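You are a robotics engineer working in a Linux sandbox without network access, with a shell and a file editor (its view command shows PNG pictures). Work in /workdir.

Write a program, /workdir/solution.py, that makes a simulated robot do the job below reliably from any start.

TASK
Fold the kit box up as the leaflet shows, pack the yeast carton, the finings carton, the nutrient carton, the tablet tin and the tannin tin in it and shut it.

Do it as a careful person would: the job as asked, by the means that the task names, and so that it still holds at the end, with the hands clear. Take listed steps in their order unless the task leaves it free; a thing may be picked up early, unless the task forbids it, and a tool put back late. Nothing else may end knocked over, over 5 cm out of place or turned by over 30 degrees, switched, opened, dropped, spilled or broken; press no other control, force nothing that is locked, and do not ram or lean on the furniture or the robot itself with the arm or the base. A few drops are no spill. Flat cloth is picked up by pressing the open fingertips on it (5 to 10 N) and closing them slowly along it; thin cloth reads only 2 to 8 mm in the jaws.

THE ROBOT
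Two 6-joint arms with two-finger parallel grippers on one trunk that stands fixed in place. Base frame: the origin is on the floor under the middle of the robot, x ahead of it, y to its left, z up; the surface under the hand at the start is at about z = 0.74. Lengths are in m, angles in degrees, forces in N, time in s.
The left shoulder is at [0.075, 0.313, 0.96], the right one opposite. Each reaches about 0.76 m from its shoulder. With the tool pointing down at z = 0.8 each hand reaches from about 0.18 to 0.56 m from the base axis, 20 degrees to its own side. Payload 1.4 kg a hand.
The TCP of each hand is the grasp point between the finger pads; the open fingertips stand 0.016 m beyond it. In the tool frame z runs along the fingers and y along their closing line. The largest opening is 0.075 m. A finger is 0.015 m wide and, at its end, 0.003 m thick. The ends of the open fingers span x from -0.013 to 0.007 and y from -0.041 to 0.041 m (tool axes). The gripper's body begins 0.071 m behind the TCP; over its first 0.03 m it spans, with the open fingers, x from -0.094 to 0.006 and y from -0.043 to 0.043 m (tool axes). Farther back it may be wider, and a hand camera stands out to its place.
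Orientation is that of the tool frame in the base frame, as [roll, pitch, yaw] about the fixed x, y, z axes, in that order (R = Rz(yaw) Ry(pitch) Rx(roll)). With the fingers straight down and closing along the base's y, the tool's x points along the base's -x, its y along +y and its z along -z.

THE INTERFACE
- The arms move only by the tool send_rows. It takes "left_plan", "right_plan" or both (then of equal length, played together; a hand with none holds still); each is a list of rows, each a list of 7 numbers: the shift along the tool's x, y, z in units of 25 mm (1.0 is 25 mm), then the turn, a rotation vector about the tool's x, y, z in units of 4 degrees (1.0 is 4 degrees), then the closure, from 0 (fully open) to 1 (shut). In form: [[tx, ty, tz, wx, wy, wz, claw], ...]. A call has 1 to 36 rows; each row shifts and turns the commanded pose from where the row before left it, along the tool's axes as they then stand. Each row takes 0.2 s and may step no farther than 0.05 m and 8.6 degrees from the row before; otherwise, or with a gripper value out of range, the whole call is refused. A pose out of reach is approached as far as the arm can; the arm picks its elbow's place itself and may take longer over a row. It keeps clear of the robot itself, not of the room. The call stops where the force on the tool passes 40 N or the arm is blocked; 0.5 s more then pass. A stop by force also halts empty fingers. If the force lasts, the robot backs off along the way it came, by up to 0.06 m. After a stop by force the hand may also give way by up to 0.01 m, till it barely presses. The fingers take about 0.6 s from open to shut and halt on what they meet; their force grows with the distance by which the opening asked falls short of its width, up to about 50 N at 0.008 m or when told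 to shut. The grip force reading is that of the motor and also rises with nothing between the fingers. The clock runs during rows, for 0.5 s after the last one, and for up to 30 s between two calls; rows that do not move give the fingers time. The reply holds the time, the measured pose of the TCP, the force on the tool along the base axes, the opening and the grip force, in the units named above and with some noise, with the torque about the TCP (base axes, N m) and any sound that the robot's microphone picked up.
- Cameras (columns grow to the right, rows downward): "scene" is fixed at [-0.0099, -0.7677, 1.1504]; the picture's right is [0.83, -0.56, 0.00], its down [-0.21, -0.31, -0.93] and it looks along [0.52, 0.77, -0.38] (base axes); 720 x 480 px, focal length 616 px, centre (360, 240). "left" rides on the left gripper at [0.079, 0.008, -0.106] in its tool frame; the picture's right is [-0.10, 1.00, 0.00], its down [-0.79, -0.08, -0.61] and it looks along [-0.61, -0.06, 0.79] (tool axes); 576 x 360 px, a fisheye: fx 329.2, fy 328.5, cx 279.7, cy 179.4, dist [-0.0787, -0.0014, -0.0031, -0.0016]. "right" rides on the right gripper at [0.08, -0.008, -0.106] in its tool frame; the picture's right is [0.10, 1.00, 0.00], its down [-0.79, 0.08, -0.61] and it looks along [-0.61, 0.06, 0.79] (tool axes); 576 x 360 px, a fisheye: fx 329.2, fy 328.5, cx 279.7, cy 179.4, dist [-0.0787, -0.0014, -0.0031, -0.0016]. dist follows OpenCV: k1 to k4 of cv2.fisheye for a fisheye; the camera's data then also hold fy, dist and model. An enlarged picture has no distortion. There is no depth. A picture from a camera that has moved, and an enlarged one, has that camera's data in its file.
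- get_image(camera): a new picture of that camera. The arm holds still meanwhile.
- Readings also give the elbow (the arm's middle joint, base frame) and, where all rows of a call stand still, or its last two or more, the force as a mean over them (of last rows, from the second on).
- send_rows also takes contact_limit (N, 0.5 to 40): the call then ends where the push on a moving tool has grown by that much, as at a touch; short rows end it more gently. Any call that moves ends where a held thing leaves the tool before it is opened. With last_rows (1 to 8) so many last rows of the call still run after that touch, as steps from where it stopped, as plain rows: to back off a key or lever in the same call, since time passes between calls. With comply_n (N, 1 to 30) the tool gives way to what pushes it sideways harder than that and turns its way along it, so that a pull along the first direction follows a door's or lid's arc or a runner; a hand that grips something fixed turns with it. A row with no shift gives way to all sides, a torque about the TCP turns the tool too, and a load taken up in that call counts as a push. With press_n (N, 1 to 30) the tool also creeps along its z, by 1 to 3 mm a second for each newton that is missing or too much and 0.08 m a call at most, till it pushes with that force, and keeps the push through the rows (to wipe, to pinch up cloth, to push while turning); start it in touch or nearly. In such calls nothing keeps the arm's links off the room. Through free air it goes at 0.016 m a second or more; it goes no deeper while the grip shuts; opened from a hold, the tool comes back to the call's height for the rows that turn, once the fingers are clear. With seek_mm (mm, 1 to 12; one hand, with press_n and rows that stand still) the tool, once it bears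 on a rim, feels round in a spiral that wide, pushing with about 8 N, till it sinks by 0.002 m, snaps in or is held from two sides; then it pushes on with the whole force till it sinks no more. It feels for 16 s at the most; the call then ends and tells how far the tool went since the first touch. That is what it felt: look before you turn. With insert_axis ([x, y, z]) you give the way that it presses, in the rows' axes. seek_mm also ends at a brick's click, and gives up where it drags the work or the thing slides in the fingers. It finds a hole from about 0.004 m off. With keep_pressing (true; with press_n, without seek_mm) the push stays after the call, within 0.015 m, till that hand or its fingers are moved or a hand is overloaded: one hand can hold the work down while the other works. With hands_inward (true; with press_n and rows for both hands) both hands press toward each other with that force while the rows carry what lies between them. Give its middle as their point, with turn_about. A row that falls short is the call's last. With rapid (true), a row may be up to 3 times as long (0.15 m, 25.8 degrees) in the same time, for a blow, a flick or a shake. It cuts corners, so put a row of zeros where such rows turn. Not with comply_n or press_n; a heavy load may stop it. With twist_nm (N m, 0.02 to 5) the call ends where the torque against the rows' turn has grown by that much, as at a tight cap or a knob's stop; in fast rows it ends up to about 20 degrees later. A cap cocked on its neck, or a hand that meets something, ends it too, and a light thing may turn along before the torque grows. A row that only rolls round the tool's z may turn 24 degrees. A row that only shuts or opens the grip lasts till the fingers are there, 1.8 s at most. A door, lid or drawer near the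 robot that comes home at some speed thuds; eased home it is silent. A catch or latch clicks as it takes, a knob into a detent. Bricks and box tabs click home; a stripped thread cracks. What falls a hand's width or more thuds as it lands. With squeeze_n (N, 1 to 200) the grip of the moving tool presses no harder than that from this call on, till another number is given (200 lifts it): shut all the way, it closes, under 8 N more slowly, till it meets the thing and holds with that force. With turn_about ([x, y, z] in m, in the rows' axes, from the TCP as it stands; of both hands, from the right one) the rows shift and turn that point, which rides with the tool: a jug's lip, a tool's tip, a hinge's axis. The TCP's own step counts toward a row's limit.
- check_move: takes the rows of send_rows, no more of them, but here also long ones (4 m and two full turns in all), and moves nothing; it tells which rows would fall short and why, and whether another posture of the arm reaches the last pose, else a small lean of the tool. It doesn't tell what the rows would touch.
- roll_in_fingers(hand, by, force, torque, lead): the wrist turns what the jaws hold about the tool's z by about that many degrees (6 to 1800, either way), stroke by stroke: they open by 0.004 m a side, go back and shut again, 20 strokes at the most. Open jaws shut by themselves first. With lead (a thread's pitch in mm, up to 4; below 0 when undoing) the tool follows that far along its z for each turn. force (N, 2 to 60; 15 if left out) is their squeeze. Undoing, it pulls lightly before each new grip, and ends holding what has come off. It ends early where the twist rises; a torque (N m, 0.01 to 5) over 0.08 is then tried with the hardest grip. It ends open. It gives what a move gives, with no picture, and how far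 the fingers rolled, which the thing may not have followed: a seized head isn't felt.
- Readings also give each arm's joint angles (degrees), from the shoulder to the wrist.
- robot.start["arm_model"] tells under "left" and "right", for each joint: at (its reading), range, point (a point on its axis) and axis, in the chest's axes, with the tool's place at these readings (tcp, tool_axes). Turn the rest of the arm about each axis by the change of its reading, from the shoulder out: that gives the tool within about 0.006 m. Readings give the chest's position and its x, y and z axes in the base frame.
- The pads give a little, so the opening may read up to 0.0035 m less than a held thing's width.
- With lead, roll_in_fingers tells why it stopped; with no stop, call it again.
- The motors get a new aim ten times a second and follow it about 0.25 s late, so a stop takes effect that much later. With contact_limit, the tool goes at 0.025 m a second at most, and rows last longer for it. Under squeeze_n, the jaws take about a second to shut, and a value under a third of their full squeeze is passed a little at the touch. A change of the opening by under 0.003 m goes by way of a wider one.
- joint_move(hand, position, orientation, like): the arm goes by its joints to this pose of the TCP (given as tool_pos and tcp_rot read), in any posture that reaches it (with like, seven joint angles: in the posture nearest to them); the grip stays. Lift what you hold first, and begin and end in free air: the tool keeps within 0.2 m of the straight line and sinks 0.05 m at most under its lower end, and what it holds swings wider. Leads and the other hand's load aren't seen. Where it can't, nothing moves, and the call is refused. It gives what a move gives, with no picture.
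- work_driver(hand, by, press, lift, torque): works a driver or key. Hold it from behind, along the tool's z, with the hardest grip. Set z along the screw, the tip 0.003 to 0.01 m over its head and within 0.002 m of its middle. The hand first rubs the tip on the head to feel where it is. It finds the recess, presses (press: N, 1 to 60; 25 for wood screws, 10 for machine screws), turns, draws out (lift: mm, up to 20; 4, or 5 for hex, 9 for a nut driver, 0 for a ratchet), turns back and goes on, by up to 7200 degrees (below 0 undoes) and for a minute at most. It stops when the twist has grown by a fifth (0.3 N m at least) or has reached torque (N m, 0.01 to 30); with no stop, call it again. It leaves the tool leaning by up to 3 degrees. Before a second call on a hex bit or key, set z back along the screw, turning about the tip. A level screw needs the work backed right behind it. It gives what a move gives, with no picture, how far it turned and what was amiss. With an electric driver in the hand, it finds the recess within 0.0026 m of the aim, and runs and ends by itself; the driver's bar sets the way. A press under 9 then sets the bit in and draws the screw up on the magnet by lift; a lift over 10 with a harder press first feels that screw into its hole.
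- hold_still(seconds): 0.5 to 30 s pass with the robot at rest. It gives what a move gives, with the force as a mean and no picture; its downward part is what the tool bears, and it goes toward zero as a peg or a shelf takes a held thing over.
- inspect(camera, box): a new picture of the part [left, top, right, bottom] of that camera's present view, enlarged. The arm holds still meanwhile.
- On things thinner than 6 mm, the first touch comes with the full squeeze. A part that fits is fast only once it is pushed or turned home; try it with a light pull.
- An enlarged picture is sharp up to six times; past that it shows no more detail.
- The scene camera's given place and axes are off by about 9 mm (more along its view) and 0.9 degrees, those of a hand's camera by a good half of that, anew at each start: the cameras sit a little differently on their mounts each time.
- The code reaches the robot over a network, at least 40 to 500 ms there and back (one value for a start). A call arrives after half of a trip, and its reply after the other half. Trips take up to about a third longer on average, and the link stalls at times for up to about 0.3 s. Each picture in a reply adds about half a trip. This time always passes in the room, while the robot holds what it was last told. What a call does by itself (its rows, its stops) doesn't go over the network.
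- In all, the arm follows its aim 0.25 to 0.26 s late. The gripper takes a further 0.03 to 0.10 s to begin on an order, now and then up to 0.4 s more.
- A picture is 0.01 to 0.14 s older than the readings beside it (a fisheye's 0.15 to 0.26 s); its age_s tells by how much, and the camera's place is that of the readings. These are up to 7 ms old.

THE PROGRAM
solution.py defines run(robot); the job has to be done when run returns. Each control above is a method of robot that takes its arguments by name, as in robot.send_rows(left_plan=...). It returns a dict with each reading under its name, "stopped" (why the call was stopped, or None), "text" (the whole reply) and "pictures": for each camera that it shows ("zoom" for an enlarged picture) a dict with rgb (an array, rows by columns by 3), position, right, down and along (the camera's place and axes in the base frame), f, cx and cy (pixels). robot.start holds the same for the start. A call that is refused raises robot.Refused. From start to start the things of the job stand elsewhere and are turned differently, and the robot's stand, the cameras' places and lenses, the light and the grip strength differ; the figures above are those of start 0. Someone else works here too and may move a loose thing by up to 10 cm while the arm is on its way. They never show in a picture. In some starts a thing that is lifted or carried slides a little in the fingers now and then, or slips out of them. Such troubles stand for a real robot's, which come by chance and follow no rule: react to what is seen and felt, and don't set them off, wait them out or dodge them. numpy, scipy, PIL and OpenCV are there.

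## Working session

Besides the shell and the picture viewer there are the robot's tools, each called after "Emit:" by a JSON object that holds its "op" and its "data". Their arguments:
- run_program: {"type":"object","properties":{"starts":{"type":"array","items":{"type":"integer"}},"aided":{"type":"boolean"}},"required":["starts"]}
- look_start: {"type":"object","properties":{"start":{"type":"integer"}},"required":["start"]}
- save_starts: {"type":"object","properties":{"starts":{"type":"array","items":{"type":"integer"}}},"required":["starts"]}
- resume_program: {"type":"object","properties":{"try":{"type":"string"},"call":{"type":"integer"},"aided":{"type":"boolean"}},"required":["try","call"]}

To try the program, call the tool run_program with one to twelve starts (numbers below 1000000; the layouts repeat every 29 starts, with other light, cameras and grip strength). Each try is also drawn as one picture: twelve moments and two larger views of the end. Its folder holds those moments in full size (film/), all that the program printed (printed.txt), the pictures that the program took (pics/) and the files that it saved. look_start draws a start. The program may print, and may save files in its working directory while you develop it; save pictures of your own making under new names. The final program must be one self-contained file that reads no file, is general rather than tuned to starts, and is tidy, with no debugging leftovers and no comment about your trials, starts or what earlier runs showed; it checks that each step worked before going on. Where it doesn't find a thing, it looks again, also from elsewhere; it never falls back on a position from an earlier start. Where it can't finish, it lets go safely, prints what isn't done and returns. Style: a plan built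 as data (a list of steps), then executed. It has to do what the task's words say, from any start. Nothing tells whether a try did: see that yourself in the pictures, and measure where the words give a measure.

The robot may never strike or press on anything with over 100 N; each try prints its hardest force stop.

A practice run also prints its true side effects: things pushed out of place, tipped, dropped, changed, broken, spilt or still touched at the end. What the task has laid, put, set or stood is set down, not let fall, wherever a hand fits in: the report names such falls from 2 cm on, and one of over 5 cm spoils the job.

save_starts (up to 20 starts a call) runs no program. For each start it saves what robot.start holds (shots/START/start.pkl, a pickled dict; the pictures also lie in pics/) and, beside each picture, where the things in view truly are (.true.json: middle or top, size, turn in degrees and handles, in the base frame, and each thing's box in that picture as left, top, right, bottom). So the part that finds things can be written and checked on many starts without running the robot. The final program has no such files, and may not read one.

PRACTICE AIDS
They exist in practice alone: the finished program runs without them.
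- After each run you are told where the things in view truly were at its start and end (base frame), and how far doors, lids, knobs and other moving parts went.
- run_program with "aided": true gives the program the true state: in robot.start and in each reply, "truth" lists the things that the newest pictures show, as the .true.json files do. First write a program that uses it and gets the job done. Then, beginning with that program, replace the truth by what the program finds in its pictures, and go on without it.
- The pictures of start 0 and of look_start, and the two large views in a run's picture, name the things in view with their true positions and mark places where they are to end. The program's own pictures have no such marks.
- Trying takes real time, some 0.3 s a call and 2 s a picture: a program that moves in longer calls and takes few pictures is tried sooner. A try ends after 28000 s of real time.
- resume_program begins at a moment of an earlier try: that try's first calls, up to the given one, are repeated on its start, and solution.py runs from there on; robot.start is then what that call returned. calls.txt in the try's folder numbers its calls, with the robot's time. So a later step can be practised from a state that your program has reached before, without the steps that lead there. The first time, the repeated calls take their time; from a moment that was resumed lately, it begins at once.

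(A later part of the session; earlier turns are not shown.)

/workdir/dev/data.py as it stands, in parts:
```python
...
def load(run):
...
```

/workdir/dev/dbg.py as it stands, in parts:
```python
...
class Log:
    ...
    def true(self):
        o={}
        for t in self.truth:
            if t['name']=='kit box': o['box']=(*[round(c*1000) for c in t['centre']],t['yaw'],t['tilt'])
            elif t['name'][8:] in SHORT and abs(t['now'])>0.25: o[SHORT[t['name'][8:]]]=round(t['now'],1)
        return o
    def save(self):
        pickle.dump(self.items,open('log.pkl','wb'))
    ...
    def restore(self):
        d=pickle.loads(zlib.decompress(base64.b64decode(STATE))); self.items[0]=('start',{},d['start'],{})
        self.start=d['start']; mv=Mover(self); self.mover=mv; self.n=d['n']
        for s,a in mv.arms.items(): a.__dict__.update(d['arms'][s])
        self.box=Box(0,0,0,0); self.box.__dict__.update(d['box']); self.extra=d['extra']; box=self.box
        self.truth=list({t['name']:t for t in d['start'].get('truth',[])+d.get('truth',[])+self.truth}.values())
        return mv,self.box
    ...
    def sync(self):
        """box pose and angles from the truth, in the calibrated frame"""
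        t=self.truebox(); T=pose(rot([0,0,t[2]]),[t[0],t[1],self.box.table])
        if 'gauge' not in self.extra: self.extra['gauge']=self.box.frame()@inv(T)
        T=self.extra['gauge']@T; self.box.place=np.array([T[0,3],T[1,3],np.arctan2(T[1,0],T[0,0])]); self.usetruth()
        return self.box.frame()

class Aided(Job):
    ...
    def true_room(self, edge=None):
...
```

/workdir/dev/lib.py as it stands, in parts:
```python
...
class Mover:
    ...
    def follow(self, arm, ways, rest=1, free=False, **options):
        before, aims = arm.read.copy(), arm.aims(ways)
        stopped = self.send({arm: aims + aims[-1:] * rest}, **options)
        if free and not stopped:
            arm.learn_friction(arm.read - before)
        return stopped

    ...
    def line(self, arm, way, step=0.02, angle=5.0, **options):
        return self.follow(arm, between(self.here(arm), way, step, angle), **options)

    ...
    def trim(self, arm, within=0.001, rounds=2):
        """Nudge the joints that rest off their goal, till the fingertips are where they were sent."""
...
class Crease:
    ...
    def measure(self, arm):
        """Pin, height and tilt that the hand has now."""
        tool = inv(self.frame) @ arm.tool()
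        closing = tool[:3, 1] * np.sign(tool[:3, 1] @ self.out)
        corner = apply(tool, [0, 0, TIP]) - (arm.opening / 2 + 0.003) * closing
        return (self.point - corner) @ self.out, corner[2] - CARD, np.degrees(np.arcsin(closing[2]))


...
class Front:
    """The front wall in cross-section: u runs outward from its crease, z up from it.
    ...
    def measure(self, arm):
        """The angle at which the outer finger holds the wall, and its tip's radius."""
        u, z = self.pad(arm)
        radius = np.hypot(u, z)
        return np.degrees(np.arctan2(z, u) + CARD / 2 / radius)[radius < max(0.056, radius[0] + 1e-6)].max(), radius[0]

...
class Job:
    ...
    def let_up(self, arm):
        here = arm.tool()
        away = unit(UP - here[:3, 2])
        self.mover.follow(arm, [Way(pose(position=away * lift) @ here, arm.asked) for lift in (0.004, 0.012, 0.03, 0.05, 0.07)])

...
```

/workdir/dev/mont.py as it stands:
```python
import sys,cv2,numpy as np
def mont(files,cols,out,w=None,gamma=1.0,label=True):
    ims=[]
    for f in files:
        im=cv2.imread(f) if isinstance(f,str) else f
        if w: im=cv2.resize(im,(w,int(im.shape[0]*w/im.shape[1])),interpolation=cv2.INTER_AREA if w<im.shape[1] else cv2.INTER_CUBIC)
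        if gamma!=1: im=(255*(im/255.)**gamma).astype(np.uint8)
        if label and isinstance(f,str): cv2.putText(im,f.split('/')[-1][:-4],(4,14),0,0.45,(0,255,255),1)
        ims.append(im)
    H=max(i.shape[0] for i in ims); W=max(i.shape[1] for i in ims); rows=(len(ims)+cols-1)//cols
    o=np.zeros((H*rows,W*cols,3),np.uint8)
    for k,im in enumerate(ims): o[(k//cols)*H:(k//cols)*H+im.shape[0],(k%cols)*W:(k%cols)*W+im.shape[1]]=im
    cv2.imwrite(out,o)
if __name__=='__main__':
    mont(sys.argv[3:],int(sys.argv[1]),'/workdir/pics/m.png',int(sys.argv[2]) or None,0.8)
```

```bash
cd /workdir/dev; cat dbg.py exp27.py exp23.py build.sh tr.sh model.py; cat ../runs/058_start12/trace.txt | cut -c1-250 | tail -30; ls ../runs/058_start12 ../runs/058_start12/pics
```

```text
import numpy as np, pickle, time, base64, zlib, sys
np.set_printoptions(precision=1,suppress=True,linewidth=200)
SHORT={'left side':'side-','right side':'side+','left front ear':'front ear-','right front ear':'front ear+','left back ear':'back ear-','right back ear':'back ear+','front wall':'front','wall top':'top','inner wall':'inner','back wall':'back','lid':'lid','lid flap':'flap','left lid wing':'wing-','right lid wing':'wing+'}
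class Log:
    def __init__(self, robot):
        self.r=robot; self.start=robot.start; self.Refused=robot.Refused; self.items=[]; self.note={}; self.extra={}; self.mover=None; self.box=None; self.shown={}
        self.items.append(('start',{},self.strip(robot.start),{})); self.truth=robot.start.get('truth',[]); self.n=0; self.last=robot.start
    def strip(self,r):
        o={k:v for k,v in r.items() if k!='pictures'}
        o['pictures']={c:{k:v for k,v in p.items() if k!='rgb'} for c,p in r.get('pictures',{}).items()}
        return o
    def __getattr__(self,n):
        f=getattr(self.r,n)
        def g(**kw):
            r=f(**kw); self.n+=1
            note=dict(self.note)
            if self.mover: note['arms']={s:dict(aim=a.aim.copy(),goal=a.goal.copy(),lean=a.lean.copy(),errors=a.errors.copy(),state=a.state(),camera=a.camera(),tool=a.tool(),opening=a.opening) for s,a in self.mover.arms.items()}
            if self.box: note['box']=(self.box.place.copy(),self.box.table,dict(self.box.angles))
            self.items.append((n,kw,self.strip(r),note))
            if 'truth' in r: self.truth=list({t['name']:t for t in self.truth+r['truth']}.values())
            if n=='send_rows': self.last=r
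            self.trace(n,kw,r)
            if r.get('stopped') and 'left the tool' not in r['stopped']: print('  STOP',self.n,r['stopped'].split(';')[0].replace('(the readings are from after the stop)','').replace('stopped in ',''))
            return r
        return g
    def trace(self,n,kw,r):
        f=sys._getframe(2); names=[]
        while f and len(names)<2:
            if f.f_code.co_name not in ('send','follow','line','g','<lambda>','<listcomp>','swing'): names.append(f.f_code.co_name)
            f=f.f_back
        t=f"{self.n} {names[0][:9]}"
        if n not in ('send_rows',): t+=' '+n
        if self.mover and self.box and self.truth and 'gauge' in self.extra:
            b=self.truebox(); T=self.extra['gauge']@pose(rot([0,0,b[2]]),[b[0],b[1],self.box.table])
            for s,a in self.mover.arms.items():
                if s+'_plan' in kw:
                    a.take(r); tl=inv(T)@a.tool(); p=apply(tl,[0,0,TIP])*1000; g=apply(inv(T)@self.mover.here(a).tool,[0,0,TIP])*1000; F=a.force@T[:3,:3]
                    t+=f" {s[0].upper()}({p[0]:.0f},{p[1]:.0f},{p[2]:.0f}) m({p[0]-g[0]:.0f},{p[1]-g[1]:.0f},{p[2]-g[2]:.0f}) z({np.degrees(np.arcsin(tl[0,2])):.0f},{np.degrees(np.arcsin(tl[1,2])):.0f}) F({F[0]:.0f},{F[1]:.0f},{F[2]:.0f}) o{a.opening*1000:.1f} g{r[s+'_finger_force']:.0f}"
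        if self.truth:
            now=self.true(); old=self.shown
            for k in list(now)+[k for k in old if k not in now]:
                v=now.get(k,0); o=old.get(k,0)
                if (k=='box' and (o==0 or np.abs(np.array(v)-o).max()>1.1)) or (k!='box' and abs(v-o)>1.4):
                    t+=' '+k.replace('front ear','fe').replace('back ear','be')+'='+(f'{v:.0f}' if k!='box' else ','.join(f'{c:.0f}' for c in v)); old[k]=v
            self.shown=old
        for l in r.get('text','').split('\n'):
            if any(w in l for w in ('sound','hear','click','thud')): t+=' ['+l[:60]+']'
        if r.get('stopped'): t+=' STOP '+r['stopped'][11:50]
        open('trace.txt','a').write(t+'\n')
    def say(self,*a):
        t=' '.join(f'{x:.2f}' if isinstance(x,float) else np.array2string(x,precision=2) if isinstance(x,np.ndarray) else str(x) for x in a).replace("'",''); open('trace.txt','a').write('# '+t+'\n')
    def true(self):
        o={}
        for t in self.truth:
            if t['name']=='kit box': o['box']=(*[round(c*1000) for c in t['centre']],t['yaw'],t['tilt'])
            elif t['name'][8:] in SHORT and abs(t['now'])>0.25: o[SHORT[t['name'][8:]]]=round(t['now'],1)
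        return o
    def save(self):
        pickle.dump(self.items,open('log.pkl','wb'))
    def checkpoint(self,name,quiet=False,**extra):
        self.extra.update(extra)
        d=dict(arms={s:{k:v for k,v in a.__dict__.items() if k!='chain'} for s,a in self.mover.arms.items()},box=dict(self.box.__dict__),n=self.n,truth=self.truth,extra={**getattr(self,'extra',{}),**extra},start={k:v for k,v in self.items[0][2].items()})
        pickle.dump(d,open(f'ck_{name}.pkl','wb'))
        if not quiet: print('CHECKPOINT',name,'call',self.n)
    def restore(self):
        d=pickle.loads(zlib.decompress(base64.b64decode(STATE))); self.items[0]=('start',{},d['start'],{})
        self.start=d['start']; mv=Mover(self); self.mover=mv; self.n=d['n']
        for s,a in mv.arms.items(): a.__dict__.update(d['arms'][s])
        self.box=Box(0,0,0,0); self.box.__dict__.update(d['box']); self.extra=d['extra']; box=self.box
        self.truth=list({t['name']:t for t in d['start'].get('truth',[])+d.get('truth',[])+self.truth}.values())
        return mv,self.box
    def zoom(self,centre,half=0.09):
        p=self.items[0][2]['pictures']['scene']; c=apply(inv(read_camera(p)),centre); u,v=project(p,c); h=p['f']*half/c[2]
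        return self.inspect(camera='scene',box=[int(max(0,u-1.5*h)),int(max(0,v-h)),int(min(720,u+1.5*h)),int(min(480,v+h))])
    def usetruth(self):
        for t in self.truth:
            if t['name'][8:] in SHORT: self.box.angles[SHORT[t['name'][8:]]]=t['now']
    def rep(self,tag,side='right'):
        a=self.mover.arms[side]; t=apply(inv(self.box.frame())@a.tool(),[0,0,TIP]); g=apply(inv(self.box.frame())@self.mover.here(a).tool,[0,0,TIP])
        print(self.n,tag,'tip',t*1000,'miss',(t-g)*1000,'F',a.force@self.box.frame()[:3,:3],'o',round(a.opening*1000,1),self.last.get(side+'_finger_force'),str(self.true()).replace("'",''),[l for l in self.last.get('text','').split('\n') if 'sound' in l or 'hear' in l or 'click' in l] or '')
    def ang(self,name):
        return [t['now'] for t in self.truth if SHORT.get(t['name'][8:])==name][0] if any(SHORT.get(t['name'][8:])==name for t in self.truth) else 0.0
    def truebox(self):
        t=[t for t in self.truth if t['name']=='kit box'][0]; return np.array([*t['centre'][:2],np.radians(t['yaw'])])
    def sync(self):
        """box pose and angles from the truth, in the calibrated frame"""
        t=self.truebox(); T=pose(rot([0,0,t[2]]),[t[0],t[1],self.box.table])
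        if 'gauge' not in self.extra: self.extra['gauge']=self.box.frame()@inv(T)
        T=self.extra['gauge']@T; self.box.place=np.array([T[0,3],T[1,3],np.arctan2(T[1,0],T[0,0])]); self.usetruth()
        return self.box.frame()

class Aided(Job):
    def locate(self, arm=None):
        if arm is not None: self.robot.get_image(camera=arm.side)
        self.robot.sync()
        if arm is not None: self.robot.checkpoint(str(self.robot.n),quiet=True)
    def true_room(self, edge=None):
        from scipy.ndimage import distance_transform_edt
        T={t['name']:t for t in self.robot.truth}; G=self.robot.extra['gauge']; P=np.dstack([GRID,np.full(GRID.shape[:2],.74)])
        free=GRID[...,0]>edge
        goods=[t for n,t in T.items() if 'carton' in n or ' tin' in n]; yaw=np.radians(goods[0]['yaw']); R=rot([0,0,yaw]); C=np.array([t['centre'] for t in goods])@R; c=(C.min(0)+C.max(0))/2@R.T
        self.room.things['tray']=Slab(G@pose(R,[c[0],c[1],.74]),[-.1,-.115,0],[.1,.115,.028])
        if 'kit box leaflet' in T:
            l=T['kit box leaflet']; F=G@pose(rot([0,0,np.radians(l['yaw']+90)]),[*l['centre'][:2],.74])
            self.room.things['foot']=Slab(F,[-.1,-.23,0],[.1,.23,.01]); self.room.things['leaflet']=Slab(F@pose(turn([0,1,0],35),[-.095,0,0]),[0,-.23,0],[.01,.23,.32])
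        for s in self.room.things.values(): free&=s.distance(P)>0.001
        self.room.free=distance_transform_edt(free)*CELL
def run(robot):
    robot=Log(robot); mv,box=robot.restore(); job=Aided(robot,mv,box); job.true_room(.19); robot.sync()
    w=job.left; front=Front(box,-0.003,1)
    mv.follow(w,[front.way((0.0015,front.measure(w)[1]),0,w.opening,(0,4),ask=0.0)],rest=3,squeeze_n=200)
    def way(press,ask):
        return front.way((0.0015,front.measure(w)[1]),0,0.009,(0,-press),ask=ask)
    for press,ask in ((0,0.0035),(0,0.0068),(10,0.0068),(20,0.0068),(4,0.0068),(4,0.010),(12,0.010)):
        mv.follow(w,[way(press,ask)],rest=5,squeeze_n=200)
        if mv.heard: print(robot.last['text']); break
    robot.get_image(camera='right')
    mv.follow(w,[way(0,w.asked)],rest=2)
    mv.follow(w,[front.way((0.010,front.measure(w)[1]),0,0.03)],rest=4)
    robot.get_image(camera='right')
    robot.save()
def run(robot):
    robot=Log(robot); mv,box=robot.restore(); job=Aided(robot,mv,box); job.true_room(.19); robot.sync(); mock=robot.r.__class__.__name__=='Mock'
    def do(f,*a,fake=None):
        ok=f(*a); print(f.__name__,a,ok,robot.n); robot.say(robot.true())
        if mock and a: 
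            for t in robot.truth:
                if SHORT.get(t['name'][8:])==a[0]: t['now']=fake or 80; box.angles[a[0]]=t['now']
        if mock and f.__name__=='lift_front': box.angles['front']=22; [t.update(now=22) for t in robot.truth if t['name'].endswith('front wall')]
        return ok is not False or mock
    stages=[('tipped',[(job.fold_flap,('side+',60),60),(job.tip_blank,('side-',),14)]),
            ('sides',[(job.fold_flap,('side-',LEAST),None),(job.fold_flap,('side+',LEAST),None)]),
            ('ears',[(job.turn_ear,(n,),None) for n in ('front ear+','front ear-','back ear-','back ear+')]),
            ('top',[(job.fold_flap,('top',66),80),(job.fold_flap,('front',15),22)]),('front',[(job.roll_front,(),None)])]
    names=[s[0] for s in stages]; done=robot.extra.get('stage')
    for name,steps in stages[names.index(FROM):names.index(UNTIL)+1]:
        if not all(do(f,*a,fake=k) for f,a,k in steps): break
        robot.checkpoint(name,stage=name)
    robot.save()
FROM,UNTIL,LEAST='top','front',76
#!/bin/bash
# usage: build.sh [extra files]  -> ../solution.py and lib.py
cd /workdir/dev
cat kin.py model.py vision.py arms.py room.py $(ls track.py goods.py survey.py steps.py 2>/dev/null) > lib.py
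[ $# -gt 0 ] && cat lib.py "$@" > ../solution.py && python3 -m py_compile ../solution.py
exit 0
#!/bin/bash
# tr.sh run from to : compact trace
d=$(ls -d /workdir/runs/$1* | head -1)
awk -v a=${2:-0} -v b=${3:-99999} '{ if ($1!="#") n=$1+0; if (n>=a && n<=b && ($0 ~ /STOP|=|\[/ || ($2!="travel" && $2!="trim" && $2!="locate"))) print }' $d/trace.txt | sed 's/ stroke//; s/-0\([,)]\)/0\1/g; s/,74[0-9],/,/' | cut -c1-${4:-150}


# ---------------------------------------------------------------- the box blank
# Box frame: origin under the middle of the floor panel, x across to a side wall,
# y from the front wall to the lid, z up.  Lengths in m, fold angles in degrees.
CARD = 0.003
SIDE_X, END_Y, EAR_Y, WALL = 0.1015, 0.0815, 0.0785, 0.049
TOP_Y, INNER_Y, INNER_END = -0.1305, -0.137, -0.1848
LID_Y, FLAP_Y, FLAP_END, WING_X = 0.1305, 0.2835, 0.3235, 0.097
SIDE_END, WING_END = 0.150, 0.137


def mirrored(half):
    return half + [(-x, y) for x, y in half[::-1]]


def make_panels():
    """name: (parent, a point of the crease, direction away from the crease, outline)."""
    panels = {
        'floor': (None, None, None, mirrored([(SIDE_X, END_Y), (SIDE_X, -END_Y)])),
        'front': ('floor', (0, -END_Y), (0, -1), mirrored([(0.103, -END_Y), (0.103, TOP_Y)])),
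        'top': ('front', (0, TOP_Y), (0, -1), mirrored([(0.099, TOP_Y), (0.099, INNER_Y)])),
        'inner': ('top', (0, INNER_Y), (0, -1), mirrored([
            (0.099, INNER_Y), (0.096, INNER_END), (0.073, INNER_END), (0.071, -0.1875),
            (0.040, -0.1875), (0.038, INNER_END)])),
        'back': ('floor', (0, END_Y), (0, 1), mirrored([(SIDE_X, LID_Y), (SIDE_X, END_Y)])),
        'lid': ('back', (0, LID_Y), (0, 1), mirrored([(WING_X, FLAP_Y), (WING_X, LID_Y)])),
        'flap': ('lid', (0, FLAP_Y), (0, 1), mirrored([(0.0795, FLAP_END), (0.0905, FLAP_Y)])),
    }
    for s, tag in ((1, '+'), (-1, '-')):
        def own(points):
            return [(s * x, y) for x, y in points][::s]
        panels['side' + tag] = ('floor', (s * SIDE_X, 0), (s, 0), own([
            (SIDE_X, EAR_Y), (SIDE_END, EAR_Y), (SIDE_END, -EAR_Y), (SIDE_X, -EAR_Y)]))
        panels['front ear' + tag] = ('side' + tag, (s * 0.126, -EAR_Y), (0, -1), own([
            (0.1045, -EAR_Y), (0.148, -EAR_Y), (0.148, -0.119), (0.138, -0.1385), (0.1045, -0.1385)]))
        panels['back ear' + tag] = ('side' + tag, (s * 0.126, EAR_Y), (0, 1), own([
            (0.1045, 0.134), (0.138, 0.134), (0.148, 0.115), (0.148, EAR_Y), (0.1045, EAR_Y)]))
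        panels['wing' + tag] = ('lid', (s * WING_X, 0.2), (s, 0), own([
            (WING_X, 0.2765), (WING_END, 0.2612), (WING_END, 0.183), (0.1275, 0.165),
            (0.1165, 0.1485), (0.104, 0.1375), (WING_X, 0.1365)]))
    return panels


PANELS = make_panels()
HINGES = [name for name in PANELS if name != 'floor']


def crease(name):
    """A point and the axis of a panel's crease, on the flat blank."""
    _, point, outward, _ = PANELS[name]
    return np.array([*point, CARD / 2]), np.cross([*outward, 0.0], UP)


def panel_frames(angles):
    """Where each panel of the flat blank has gone, in the box frame."""
    frames = {'floor': np.eye(4)}
    for name in HINGES:
        frames[name] = frames[PANELS[name][0]] @ about(*crease(name), angles[name])
    return frames


class Box:
    """What is known of the box: its place on the table and its fold angles."""

    def __init__(self, x, y, yaw, table):
        self.place = np.array([x, y, yaw], float)
        self.table = table
        self.angles = dict.fromkeys(HINGES, 0.0)

    def frame(self, place=None):
        x, y, yaw = self.place if place is None else place
        return pose(rot([0, 0, yaw]), [x, y, self.table])

    def set_frame(self, frame):
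        self.place = np.array([frame[0, 3], frame[1, 3], np.arctan2(frame[1, 0], frame[0, 0])])

    def panel(self, name, **angles):
        return self.frame() @ panel_frames({**self.angles, **angles})[name]
443 run L(-3,-75,18) m(-0,-0,0) z(0,0) F(2,-4,-1) o8.7 g28 box=381,-158,741,-172,0 side+=88 fe+=90 be+=69 front=90 top=69 inner=111 side-=88 be-=74 fe-=90
444 run L(-4,-76,17) m(-2,2,-1) z(-0,1) F(-3,7,1) o8.6 g42
445 run L(-4,-76,17) m(-1,3,1) z(-0,1) F(-1,5,2) o8.6 g43
446 run L(-4,-76,18) m(-1,3,1) z(-0,1) F(-2,6,11) o8.7 g43
447 run L(-4,-75,18) m(-1,3,1) z(-1,1) F(-0,4,15) o8.7 g42
448 run L(-4,-77,17) m(-1,1,-1) z(-0,1) F(3,1,-1) o8.7 g43
449 run L(-4,-76,17) m(-1,3,0) z(-0,1) F(3,-1,1) o10.8 g6 inner=107
450 run L(-5,-75,18) m(-2,4,1) z(-0,1) F(3,-0,9) o10.8 g6
451 run get_image
452 run L(-4,-76,17) m(-1,3,-1) z(-0,1) F(2,-0,-1) o10.8 g6
453 run L(-7,-71,19) m(-4,5,3) z(-1,1) F(3,-3,0) o29.9 g0
454 run get_image
../runs/058_start12:
calls.txt
film
film.png
log.pkl
pics
printed.txt
solution.py
trace.txt

../runs/058_start12/pics:
517_right.json
517_right.png
520_right.json
520_right.png
```

```bash
cd /workdir/dev; python3 - <<'E'
import pickle
it=pickle.load(open('../runs/058_start12/log.pkl','rb'))
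for n,kw,r,note in it[1:]:
    print(n,[k for k in r if 'sound' in k or 'hear' in k], [l for l in r.get('text','').split('\n') if not any(l.startswith(p) for p in ('left_','right_','chest','clock'))][:4])
print(it[7][2]['text'])
print([ (t['name'],t.get('now'),{k:v for k,v in t.items() if k not in('name','now','box')}) for t in it[-1][2]['truth'] if 'box' in t['name']][:20])
E
python3 mont.py 2 700 ../runs/058_start12/pics/517_right.png ../runs/058_start12/pics/520_right.png
```

```text
send_rows [] ["left joints allow a turn about the tool's z of: [40.0, -60.0]", 'stops so far: 3, the hardest at 40 N']
send_rows [] ["left joints allow a turn about the tool's z of: [180.0, -60.0]", 'stops so far: 3, the hardest at 40 N']
send_rows [] ["left joints allow a turn about the tool's z of: [180.0, -60.0]", 'stops so far: 3, the hardest at 40 N']
send_rows [] ["left joints allow a turn about the tool's z of: [180.0, -60.0]", 'stops so far: 3, the hardest at 40 N']
send_rows [] ["left joints allow a turn about the tool's z of: [180.0, -60.0]", 'stops so far: 3, the hardest at 40 N']
send_rows [] ["left joints allow a turn about the tool's z of: [180.0, -60.0]", 'stops so far: 3, the hardest at 40 N']
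send_rows [] ["left joints allow a turn about the tool's z of: [180.0, -60.0]", 'stops so far: 3, the hardest at 40 N']
send_rows [] ["left joints allow a turn about the tool's z of: [180.0, -60.0]", 'stops so far: 3, the hardest at 40 N']
get_image [] ['taken']
send_rows [] ["left joints allow a turn about the tool's z of: [180.0, -60.0]", 'stops so far: 3, the hardest at 40 N']
send_rows [] ["left joints allow a turn about the tool's z of: [50.0, -60.0]", 'stops so far: 3, the hardest at 40 N']
get_image [] ['taken']
clock: 990.2
left_tool_pos: [0.3717, -0.0765, 0.7772]
left_tcp_rot: [-179.0, -0.2, -169.8]
left_ft_force: [-3.4, 0.4, 1.0]
left_mean force: [-2.68, 0.18, 1.03]
left_torque: [-0.02, 0.0, -0.02]
left_opening: 0.0108
left_finger_force: 5.8
left_joint angles: [45.9, 66.1, 0.0, 48.9, 64.2, 89.3, 56.1]
left_elbow: [0.2414, 0.1107, 1.0683]
right_tool_pos: [0.373, -0.1901, 0.7525]
right_tcp_rot: [149.6, 0.7, 153.7]
right_ft_force: [0.8, 0.5, 19.4]
right_mean force: [0.37, -0.38, 20.0]
right_torque: [0.09, -0.14, 0.0]
right_opening: 0.0
right_finger_force: 0.1
right_joint angles: [2.8, 32.5, 0.0, 129.9, 1.1, 64.1, 32.7]
right_elbow: [0.2205, -0.2923, 1.1833]
left joints allow a turn about the tool's z of: [180.0, -60.0]
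chest position: [-0.0004, 0.0002, 0.9599]
chest axes: [[1.0, 0.0, 0.0003], [0.0, 1.0, -0.0001], [-0.0003, 0.0001, 1.0]]
stops so far: 3, the hardest at 40 N
[('kit box', None, {'centre': [0.381, -0.157, 0.741], 'size': [0.203, 0.163, 0.003], 'yaw': -172.0, 'tilt': 0, 'foot_top_z': [0.74, 0.743]}), ('kit box inside', None, {'top': [0.381, -0.159, 0.743], 'size': [0.176, 0.126], 'yaw': -172.0}), ('kit box inner wall', 106.7, {'centre': [0.371, -0.084, 0.769], 'handles': [[0.371, -0.085, 0.753]], 'moves': 'turns', 'axis': [0.99, 0.14, 0.0], 'pivot': [0.37, -0.083, 0.793], 'shut_open': [90.0, 0.0]}), ('kit box front wall', 89.6, {'centre': [0.37, -0.077, 0.766], 'moves': 'turns', 'axis': [0.99, 0.14, 0.0], 'pivot': [0.37, -0.077, 0.741], 'shut_open': [90.0, 0.0]}), ('kit box wall top', 70.0, {'centre': [0.37, -0.08, 0.792], 'moves': 'turns', 'axis': [0.99, 0.14, 0.0], 'pivot': [0.37, -0.076, 0.79], 'shut_open': [90.0, 0.0]}), ('kit box back wall', 0.2, {'centre': [0.395, -0.263, 0.742], 'moves': 'turns', 'axis': [-0.99, -0.14, 0.0], 'pivot': [0.392, -0.238, 0.741], 'shut_open': [90.0, 0.0]}), ('kit box right front ear', 89.6, {'centre': [0.298, -0.09, 0.767], 'handles': [[0.32, -0.087, 0.763]], 'moves': 'turns', 'axis': [0.03, 0.0, -1.0], 'pivot': [0.269, -0.094, 0.767], 'shut_open': [90.0, 0.0]}), ('kit box right back ear', 68.6, {'centre': [0.317, -0.255, 0.767], 'handles': [[0.338, -0.26, 0.763]], 'moves': 'turns', 'axis': [-0.03, 0.0, 1.0], 'pivot': [0.29, -0.249, 0.767], 'shut_open': [90.0, 0.0]}), ('kit box right side', 88.3, {'centre': [0.28, -0.171, 0.766], 'moves': 'turns', 'axis': [-0.14, 0.99, 0.0], 'pivot': [0.28, -0.171, 0.741], 'shut_open': [90.0, 0.0]}), ('kit box left back ear', 73.8, {'centre': [0.468, -0.232, 0.767], 'handles': [[0.448, -0.241, 0.757]], 'moves':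 'turns', 'axis': [-0.03, 0.0, -1.0], 'pivot': [0.493, -0.221, 0.767], 'shut_open': [90.0, 0.0]}), ('kit box left side', 88.3, {'centre': [0.482, -0.144, 0.766], 'moves': 'turns', 'axis': [0.14, -0.99, 0.0], 'pivot': [0.481, -0.144, 0.741], 'shut_open': [90.0, 0.0]})]
```

View /workdir/pics/m.png

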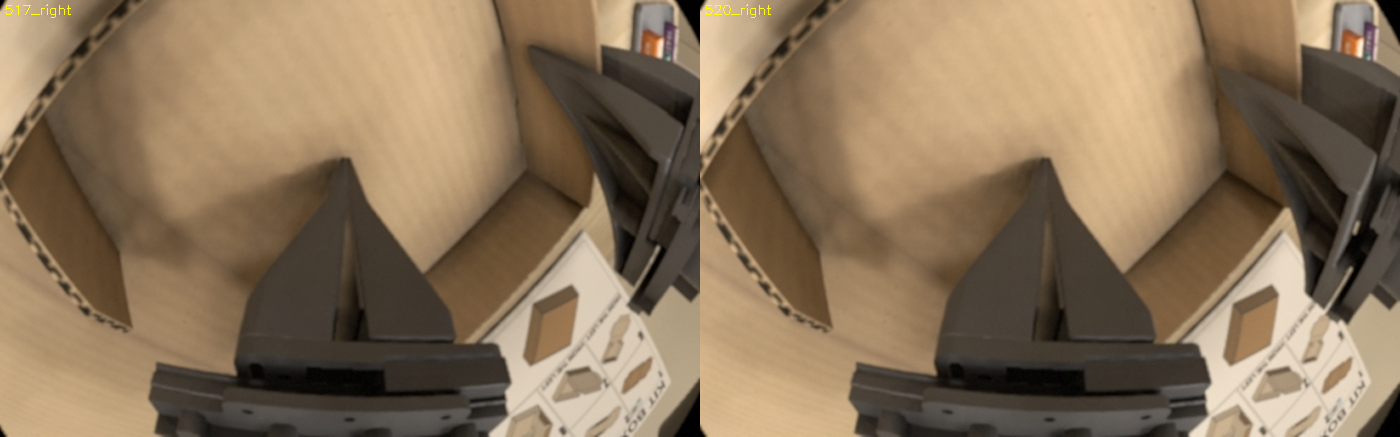

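```bash
cd /workdir/dev; cat mkck.py; cat ../runs/058_start12/calls.txt | tail -14 | cut -c1-120; cat > exp28.py <<'E'
def run(robot):
    robot=Log(robot); mv,box=robot.restore(); job=Aided(robot,mv,box); job.true_room(.19); robot.sync()
    w=job.left; front=Front(box,-0.003,1)
    def say(tag):
        t=robot.true(); print(robot.n,tag,'o %.1f g %.0f'%(w.opening*1000,robot.last['left_finger_force']),'h %.0f'%(front.measure(w)[1]*1000),[t.get(k) for k in ('front','top','inner','side+')],mv.heard)
    def way(press,ask,h=None,o=0.010):
        return front.way((0.0015,h or front.measure(w)[1]),0,o,(0,-press),ask=ask)
    mv.follow(w,[front.way((0.0015,front.measure(w)[1]),0,w.opening,(0,4),ask=0.0)],rest=3,squeeze_n=200); say('first')
    mv.follow(w,[way(0,0.010)],rest=5,squeeze_n=200); say('relax')
    mv.follow(w,[way(0,0.016)],rest=5); say('open')
    mv.follow(w,[way(0,0.016,0.012),way(0,0.016,0.008)],rest=3); say('deeper')
    for f in (7,12,18,26,36):
        mv.follow(w,[way(4,0.0)],rest=9,squeeze_n=f); say('sq%d'%f)
        mv.follow(w,[way(16,0.0)],rest=3); say(' press')
        mv.follow(w,[way(0,0.0)],rest=2)
        mv.follow(w,[way(0,0.015)],rest=5); say(' open')
    mv.follow(w,[front.way((0.010,front.measure(w)[1]),0,0.03)],rest=4)
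    mv.line(w,front.way((0.010,0.075),0,0.03),free=True); say('out')
    mv.follow(w,[front.way((-0.005,0.07),0,0.0)],rest=5,squeeze_n=30); mv.trim(w)
    mv.follow(w,[front.way((-0.005,h),0,0.0) for h in (0.064,0.058,0.054)]+[front.way((-0.005,0.052),0,0.0,(0,-p)) for p in (3,3,8)],rest=2); say('ridge 8')
    for p in (16,24,32):
        mv.follow(w,[front.way((-0.005,0.052),0,0.0,(0,-p))],rest=3); say('ridge %d %s'%(p,w.force))
    job.let_up(w); say('up')
    job.let_up(job.right); say('free')
    robot.save()
E
./build.sh dbg.py state.py exp28.py
```

```text
# mkck.py 045 396 : state.py for any (unstopped) call of a run
import sys,glob,pickle,zlib,base64,re,numpy as np
from lib import *
d=glob.glob('/workdir/runs/%s*'%sys.argv[1])[0]; n=int(sys.argv[2])
cks=[pickle.load(open(f,'rb')) for f in glob.glob(d+'/ck_*.pkl')]
L=pickle.load(open(d+'/log.pkl','rb')); last=max(c['n'] for c in cks); first=int(open(d+'/trace.txt').read().split('\n')[[not l.startswith('#') for l in open(d+'/trace.txt').read().split('\n')].index(True)].split()[0])
ck=max([c for c in cks if c['n']<=n] or cks[:1],key=lambda c:c['n']); name,kw,r,note=L[n-first+1]
start=ck['start']
for s,a in ck['arms'].items():
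    arm=Arm(s,start); arm.__dict__.update(a)
    for _,kw2,r2,_ in L[:n-first+2]:
        arm.take(r2)
        if s+'_plan' in kw2: arm.asked=(1-kw2[s+'_plan'][-1][6])*FULL_OPENING
    for k in ('aim','goal','lean','errors'): setattr(arm,k,note['arms'][s][k])
    ck['arms'][s]={k:v for k,v in arm.__dict__.items() if k!='chain'}
for _,_,r2,_ in L[:n-first+2]: ck['truth']=list({t['name']:t for t in ck['truth']+r2.get('truth',[])}.values())
ck['n']=n; print(name,n,{s:round(a['opening'],4) for s,a in ck['arms'].items()})
open('state.py','w').write('STATE=%r\n'%base64.b64encode(zlib.compress(pickle.dumps(ck))))
441 973.0 s send_rows
442 975.2 s send_rows
443 977.6 s send_rows
444 979.6 s send_rows
445 981.7 s send_rows
446 983.8 s send_rows
447 985.8 s send_rows
448 988.1 s send_rows
449 990.2 s send_rows
450 992.5 s send_rows
451 992.8 s get_image
452 994.6 s send_rows
453 996.4 s send_rows
454 996.8 s get_image
```

Emit:
{"op": "resume_program", "data": {"try": "056_start12", "call": 442, "aided": true}}

```text
start 12: the program ran to its end; ended at 1047 s after 35 calls; force stops 0; side effects: none; picture: runs/059_start12/film.png
truly, at the start (base frame, m): kit box middle [0.392, -0.08, 0.741], turned 173.0 degrees; yeast carton middle [0.502, 0.306, 0.754], turned -12.0 degrees; kit box inside top [0.392, -0.082, 0.743], turned 173.0 degrees; finings carton middle [0.528, 0.227, 0.755], turned -12.0 degrees; nutrient carton middle [0.472, 0.165, 0.755], turned -12.0 degrees; tablet tin middle [0.594, 0.287, 0.755], turned -12.0 degrees; tannin tin middle [0.564, 0.146, 0.755], turned -12.0 degrees; kit box right side middle [0.267, -0.064, 0.741], turned to 0.0 degrees (shut 90.0, open 0.0); kit box right front ear middle [0.281, 0.042, 0.741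], turned to -0.0 degrees (shut 90.0, open 0.0); kit box right back ear middle [0.254, -0.169, 0.741], turned to 0.0 degrees (shut 90.0, open 0.0); kit box front wall middle [0.406, 0.025, 0.741], turned to -0.0 degrees (shut 90.0, open 0.0); kit box wall top middle [0.409, 0.053, 0.741], turned to -0.0 degrees (shut 90.0, open 0.0); kit box inner wall middle [0.413, 0.08, 0.741], turned to -0.0 degrees (shut 90.0, open 0.0); kit box back wall middle [0.379, -0.186, 0.741], turned to -0.0 degrees (shut 90.0, open 0.0); kit box right lid wing middle [0.251, -0.274, 0.741], turned to 0.0 degrees (shut 90.0, open 0.0); kit box left side middle [0.518, -0.096, 0.741], turned to 0.0 degrees (shut 90.0, open 0.0)
truly, at the end (base frame, m): kit box middle [0.379, -0.157, 0.741], turned -172.0 degrees; yeast carton middle [0.502, 0.306, 0.754], turned -12.0 degrees; kit box inside top [0.379, -0.158, 0.743], turned -172.0 degrees; finings carton middle [0.528, 0.227, 0.755], turned -12.0 degrees; nutrient carton middle [0.472, 0.165, 0.755], turned -12.0 degrees; tablet tin middle [0.594, 0.287, 0.755], turned -12.0 degrees; tannin tin middle [0.564, 0.146, 0.755], turned -12.0 degrees; kit box wall top middle [0.368, -0.079, 0.791], turned to 83.4 degrees (shut 90.0, open 0.0); kit box right back ear middle [0.316, -0.255, 0.766], turned to 68.5 degrees (shut 90.0, open 0.0); kit box back wall middle [0.394, -0.262, 0.741], turned to -0.0 degrees (shut 90.0, open 0.0); kit box right side middle [0.278, -0.171, 0.766], turned to 88.9 degrees (shut 90.0, open 0.0); kit box inner wall middle [0.369, -0.083, 0.767], turned to 95.7 degrees (shut 90.0, open 0.0); kit box front wall middle [0.368, -0.076, 0.766], turned to 89.4 degrees (shut 90.0, open 0.0); kit box left back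 ear middle [0.466, -0.231, 0.766], turned to 73.8 degrees (shut 90.0, open 0.0); kit box right front ear middle [0.296, -0.089, 0.767], turned to 89.6 degrees (shut 90.0, open 0.0); kit box left side middle [0.48, -0.142, 0.766], turned to 88.9 degrees (shut 90.0, open 0.0)
truly, parts that move: kit box right side turns from 90 (shut) to 0 (open) degrees: 0 at the start, 0 to 88.9 on the way, 88.9 at the end; kit box right front ear turns from 90 (shut) to 0 (open) degrees: -0 at the start, -0 to 89.6 on the way, 89.6 at the end; kit box right back ear turns from 90 (shut) to 0 (open) degrees: 0 at the start, 0 to 68.6 on the way, 68.5 at the end; kit box front wall turns from 90 (shut) to 0 (open) degrees: -0 at the start, -0 to 90 on the way, 89.4 at the end; kit box wall top turns from 90 (shut) to 0 (open) degrees: -0 at the start, -0 to 84.3 on the way, 83.4 at the end; kit box inner wall turns from 90 (shut) to 0 (open) degrees: -0 at the start, -0 to 110.7 on the way, 95.7 at the end; kit box back wall turns from 90 (shut) to 0 (open) degrees: -0 at the start, -0 to 0.2 on the way, -0 at the end; kit box right lid wing turns from 90 (shut) to 0 (open) degrees: 0 at the start, 0 to 0 on the way, 0 at the end
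443 first o 8.7 g 28 h 17 [90.0, 69.3, 110.7, 88.3] 
444 relax o 10.6 g 8 h 15 [89.6, 69.9, 106.5, 88.3] 
445 open o 15.9 g 0 h 15 [89.6, 70.0, 106.4, 88.3] 
446 deeper o 15.8 g 0 h 15 [89.6, 70.0, 106.4, 88.3] 
447 sq7 o 11.0 g 8 h 13 [89.6, 70.0, 106.5, 88.3] 
448  press o 11.1 g 9 h 12 [89.6, 70.0, 106.5, 88.3] 
450  open o 14.9 g 1 h 10 [89.7, 70.0, 106.8, 88.3] 
451 sq12 o 10.4 g 13 h 9 [89.7, 69.9, 107.7, 88.3] 
452  press o 10.5 g 14 h 8 [89.8, 69.9, 107.9, 88.3] 
454  open o 15.4 g 0 h 6 [89.7, 69.8, 108.2, 88.3] 
455 sq18 o 8.6 g 24 h 6 [89.9, 70.9, 109.2, 88.4] 
456  press o 8.6 g 25 h 7 [89.9, 71.7, 108.5, 88.4] 
458  open o 15.0 g 1 h 5 [89.8, 69.7, 108.4, 88.4] 
459 sq26 o 8.7 g 30 h 4 [89.9, 70.7, 109.4, 88.4] 
460  press o 8.6 g 31 h 5 [89.9, 71.0, 109.1, 88.4] 
462  open o 14.8 g 0 h 3 [89.8, 69.5, 108.8, 88.4] 
463 sq36 o 8.8 g 40 h 2 [89.9, 70.9, 109.2, 88.4] 
464  press o 8.8 g 40 h 3 [89.9, 71.3, 108.9, 88.4] 
466  open o 15.0 g 0 h 4 [89.6, 76.4, 102.6, 88.5] 
468 out o 29.7 g 0 h 70 [89.6, 77.6, 101.4, 88.6] 
472 ridge 8 o 0.2 g 45 h 51 [89.5, 80.7, 98.4, 88.7] heard: click, click
473 ridge 16 [-0.1  1.4 16.8] o 0.2 g 46 h 51 [89.5, 80.7, 98.4, 88.7] 
474 ridge 24 [ 0.6  0.9 25.3] o 0.2 g 46 h 51 [89.5, 81.3, 97.8, 88.8] 
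475 ridge 32 [-0.3  1.4 27.8] o 0.2 g 45 h 49 [89.5, 83.0, 96.1, 88.8] 
476 up o 0.2 g 46 h 118 [89.4, 83.4, 95.7, 88.9] 
477 free o 0.2 g 46 h 118 [89.4, 83.4, 95.7, 88.9]
```

```bash
cd /workdir/dev
cat room.py; cat kin.py | sed -n 1,60p; cat mock.py t5.py
```

```text
# ---------------------------------------------------------------- room to move
def make_hand():
    """Points on the hand (tool frame), and the way each goes as the jaws open."""
    finger = []
    for z, back, thick in ((0.016, -0.007, 0.003), (0.0, -0.018, 0.008), (-0.015, -0.028, 0.012), (-0.03, -0.04, 0.016),
                           (-0.045, -0.06, 0.02), (-0.052, -0.094, 0.02), (-0.065, -0.094, 0.023)):
        finger += [(x, y, z) for x in np.linspace(back, 0.007, 2 + int(-back / 0.03)) for y in (0.0, thick)]
    finger = np.array(finger)
    body = list(itertools.product(np.linspace(-0.094, 0.006, 5), (-0.043, 0, 0.043), (-0.071, -0.101)))
    body += itertools.product((0.025, 0.05, 0.075, 0.098), (-0.02, 0.02), (-0.09, -0.125))
    body += [(-0.044 + 0.034 * np.cos(a), 0.034 * np.sin(a), z) for a in np.arange(6) * np.pi / 3 for z in (-0.13, -0.165)]
    return (np.vstack([finger, finger * [1, -1, 1], body]),
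            np.outer([0.5] * len(finger) + [-0.5] * len(finger) + [0.0] * len(body), [0, 1, 0]))


HAND, HAND_OPENS = make_hand()
LINKS = np.array([[1 - s, s, 0, 0] for s in (0.5, 0.75)] + [[0, 1 - s, s, 0] for s in np.linspace(0, 1, 6)]
                 + [[0, 0, 0.5, 0.5], [0, 0, 0, 1]])
CELL = 0.005
GRID = np.stack(np.meshgrid(np.arange(0.0, 0.9, CELL), np.arange(-0.8, 0.7, CELL), indexing='ij'), -1)
GIRTH = np.r_[np.zeros(len(HAND)), np.full(len(LINKS), 0.038)]


def hand_points(tool, opening):
    return apply(tool, HAND + HAND_OPENS * opening)


def footprint(box):
    """Points round the parts of the box that lie low, in the base frame."""
    points = []
    for name, frame in panel_frames(box.angles).items():
        outline = np.c_[PANELS[name][3], np.zeros(len(PANELS[name][3]))]
        for a, b in zip(outline, np.roll(outline, 1, 0)):
            points += list(apply(frame, np.linspace(a, b, 1 + int(np.linalg.norm(b - a) / 0.03), endpoint=False)))
    return apply(box.frame(), [point for point in points if point[2] < 0.06])


class Slab:
    """A block that the arms keep clear of."""

    def __init__(self, frame, low, high):
        self.frame, self.low, self.high = frame, np.array(low, float), np.array(high, float)

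    def distance(self, points):
        local = apply(inv(self.frame), points)
        outside = np.maximum(self.low - local, local - self.high)
        return np.linalg.norm(np.maximum(outside, 0), axis=-1) + np.minimum(outside.max(-1), 0)


def panel_slabs(box, skip=(), low=False):
    """The panels that stand up from the table; with low, the flat ones too."""
    slabs = []
    for name, frame in panel_frames(box.angles).items():
        outline = np.array(PANELS[name][3])
        if name not in skip and (low or apply(frame, np.c_[outline, np.zeros(len(outline))])[:, 2].max() > 0.008):
            slabs.append(Slab(box.frame() @ frame, [*outline.min(0), -0.002], [*outline.max(0), CARD + 0.002]))
    return slabs


class Room:
    """What is in the arms' way."""

    def __init__(self):
        self.board = Slab(np.eye(4), [-0.3, -0.455, 0.825], [0.155, 0.455, 0.882])      # the robot's shoulder board
        self.things = {}
        self.free = np.zeros(GRID.shape[:2])      # distance from each point of the table to the nearest thing or edge

    def margin(self, points):
        cells = np.round((points[..., :2] - GRID[0, 0]) / CELL).astype(int)
        return self.free[np.clip(cells[..., 0], 0, len(GRID) - 1), np.clip(cells[..., 1], 0, GRID.shape[1] - 1)]

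    @staticmethod
    def postures(arm, ways, motions=np.eye(4)[None]):
        """For each motion of each way: how far the joints keep from their ends (radians), and points on the arm."""
        tools = (motions[:, None] @ np.array([way.tool for way in ways])).reshape(-1, 4, 4)
        q, spare, joints = arm.chain.inverse(tools)
        q = q - arm.errors[:6]
        free = np.minimum(np.minimum(q - arm.chain.low, arm.chain.high - q).min(1) - 0.03, 8 * (spare - 0.008))
        local = np.tile(HAND + HAND_OPENS * np.array([way.opening for way in ways])[:, None, None], (len(motions), 1, 1))
        return free, np.concatenate([local @ tools[:, :3, :3].transpose(0, 2, 1) + tools[:, None, :3, 3], LINKS @ joints], 1)

    @staticmethod
    def apart(points, others):
        """Ease of two arms beside each other."""
        tree = [cKDTree(others[:, part].reshape(-1, 3)) for part in (GIRTH == 0, GIRTH > 0)]
        least = min((tree[0].query(points)[0] - GIRTH).min(), (tree[1].query(points)[0] - GIRTH - GIRTH.max()).min())
        return 10 * (least - 0.025)

    def ease(self, arm, ways, motions=np.eye(4)[None]):
        """Above 0 where the arm can follow the ways, so moved, with room to spare; 0.1 is about 6 degrees or 1 cm."""
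        free, points = self.postures(arm, ways, motions)
        points = points[free > -0.3]
        hands = points[:, GIRTH == 0]
        foot = np.linalg.norm(hands[..., :2] - arm.chain.points[0, :2], axis=-1) - 0.075
        rooms = [np.where(hands[..., 2] > self.board.high[2], foot, 1.0), self.board.distance(hands) - 0.012]
        rooms += [slab.distance(points) - GIRTH - 0.012 for slab in self.things.values()]
        free[free > -0.3] = np.minimum(free[free > -0.3], 10 * np.hstack(rooms).min(1))
        return free.reshape(len(motions), -1).min(1)
import itertools
import re

import cv2
import numpy as np
from scipy.ndimage import gaussian_filter1d, minimum_filter1d
from scipy.optimize import least_squares
from scipy.spatial import cKDTree
from scipy.spatial.transform import Rotation


# ---------------------------------------------------------------- geometry
UP = np.array([0.0, 0.0, 1.0])


def unit(v):
    v = np.asarray(v, float)
    return v / np.linalg.norm(v)


def skew(v):
    return np.array([[0, -v[2], v[1]], [v[2], 0, -v[0]], [-v[1], v[0], 0]])


def rot(vec):
    """Rotation matrix of a rotation vector (radians)."""
    angle = float(np.sqrt(vec[0] ** 2 + vec[1] ** 2 + vec[2] ** 2))
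    if angle < 1e-12:
        return np.eye(3)
    k = skew(np.asarray(vec) / angle)
    return np.eye(3) + np.sin(angle) * k + (1 - np.cos(angle)) * (k @ k)


def rotvec(matrix):
    return Rotation.from_matrix(matrix).as_rotvec()


def turn(axis, degrees):
    return rot(unit(axis) * np.radians(degrees))


def pose(rotation=np.eye(3), position=(0, 0, 0)):
    out = np.eye(4)
    out[:3, :3] = rotation
    out[:3, 3] = position
    return out


def inv(frame):
    return pose(frame[:3, :3].T, -frame[:3, :3].T @ frame[:3, 3])


def apply(frame, points):
    return np.asarray(points, float) @ frame[:3, :3].T + frame[:3, 3]


def about(point, axis, degrees):
    """Motion that turns about a line."""
    rotation = turn(axis, degrees)
    return pose(rotation, np.asarray(point, float) - rotation @ np.asarray(point, float))
"""dry run of ../solution.py against a kinematic mock: mock.py runs/xxx call"""
import sys,pickle,os,runpy,copy,numpy as np
from scipy.spatial.transform import Rotation as R
items=pickle.load(open(f'/workdir/{sys.argv[1]}/log.pkl','rb'))
idx=int(sys.argv[2]) if len(sys.argv)>2 else len(items)-1
st={}
first=int(open(f'/workdir/{sys.argv[1]}/trace.txt').read().replace('#','\n#').split('\n')[0].split()[0] if 0 else [l for l in open(f'/workdir/{sys.argv[1]}/trace.txt') if l[0]!='#'][0].split()[0]) if os.path.exists(f'/workdir/{sys.argv[1]}/trace.txt') else 1
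idx-=first-1
for it in items[:idx+1]: st.update({k:v for k,v in it[2].items() if k!='pictures'})
pics=copy.deepcopy(items[0][2]['pictures'])
for c,p in pics.items(): p['rgb']=np.full((480,720,3) if c=='scene' else (360,576,3),100,np.uint8)
class Mock:
    class Refused(Exception): pass
    start={**st,'pictures':pics}; n=0
    def send_rows(s,left_plan=None,right_plan=None,**kw):
        for side,plan in (('left',left_plan),('right',right_plan)):
            if not plan: continue
            assert len(plan)<=36
            p=np.array(st[side+'_tool_pos'],float); r=R.from_euler('xyz',st[side+'_tcp_rot'],degrees=True)
            for row in plan:
                assert np.linalg.norm(row[:3])<=2 and np.linalg.norm(row[3:6])*4<=8.6,row
                p=p+r.apply(np.array(row[:3])*.025); r=r*R.from_rotvec(np.array(row[3:6])*4,degrees=True)
            st[side+'_tool_pos']=list(p); st[side+'_tcp_rot']=list(r.as_euler('xyz',degrees=True)); st[side+'_opening']=.075*(1-plan[-1][6])
        s.n+=1
        return {**st,'stopped':None,'text':'','pictures':{}}
    def get_image(s,camera): return {**st,'stopped':None,'text':'','pictures':{camera:pics[camera]}}
    def inspect(s,camera,box): return {**st,'stopped':None,'text':'','pictures':{'zoom':pics[camera]}}
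    def hold_still(s,**k): return {**st,'stopped':None,'text':'','pictures':{}}
    joint_move=hold_still
os.makedirs('/tmp/mock',exist_ok=True); os.chdir('/tmp/mock'); os.system('rm -f trace.txt')
m=Mock(); runpy.run_path('/workdir/solution.py')['run'](m); print('mock calls',m.n)
import pickle,sys
from lib import *
np.set_printoptions(precision=2,suppress=True,linewidth=200)
exec(open('dbg.py').read())
def setup(ck):
    d=pickle.load(open(ck,'rb'))
    class R:
        start=d['start']; Refused=Exception; truth=list({t['name']:t for t in d['start'].get('truth',[])+d['truth']}.values()); extra=d['extra']
        def say(s,*a): print(*a)
    r=R(); mv=Mover(r)
    for s,a in mv.arms.items(): a.__dict__.update(d['arms'][s])
    box=Box(0,0,0,0); box.__dict__.update(d['box']); job=Aided(r,mv,box); job.true_room(.19)
    return job,box
if __name__=='__main__':
    job,box=setup('/workdir/runs/037_start12/ck_sides.pkl')
    box.angles.update({'front ear+':80,'front ear-':80})
    name='back ear-'
    points = [(0, y) for y in (-0.165, -0.11, -0.05, 0.0, 0.05, 0.11, 0.17)]
    near = (PANELS[PANELS[name][0]][1][0], PANELS[name][1][1])
    H=job.hold_options(points,near=near); W=job.ear_options(name)
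    for arm in job.arms:
        for o in sorted([o for o in H if o.arm is arm],key=lambda o:-o.rate(job.room)[0])[:6]: print(arm.side,'hold',o.rate(job.room),round(o.cap,2),round(o.cost,2),apply(inv(box.frame())@o.ways[-1].tool,[0,0,TIP]),o.ways[-1].tool[:3,2])
        for o in sorted([o for o in W if o.arm is arm],key=lambda o:-o.rate(job.room)[0])[:6]: print(arm.side,'work',o.rate(job.room),round(o.cap,2),round(o.cost,2),o.how)
```

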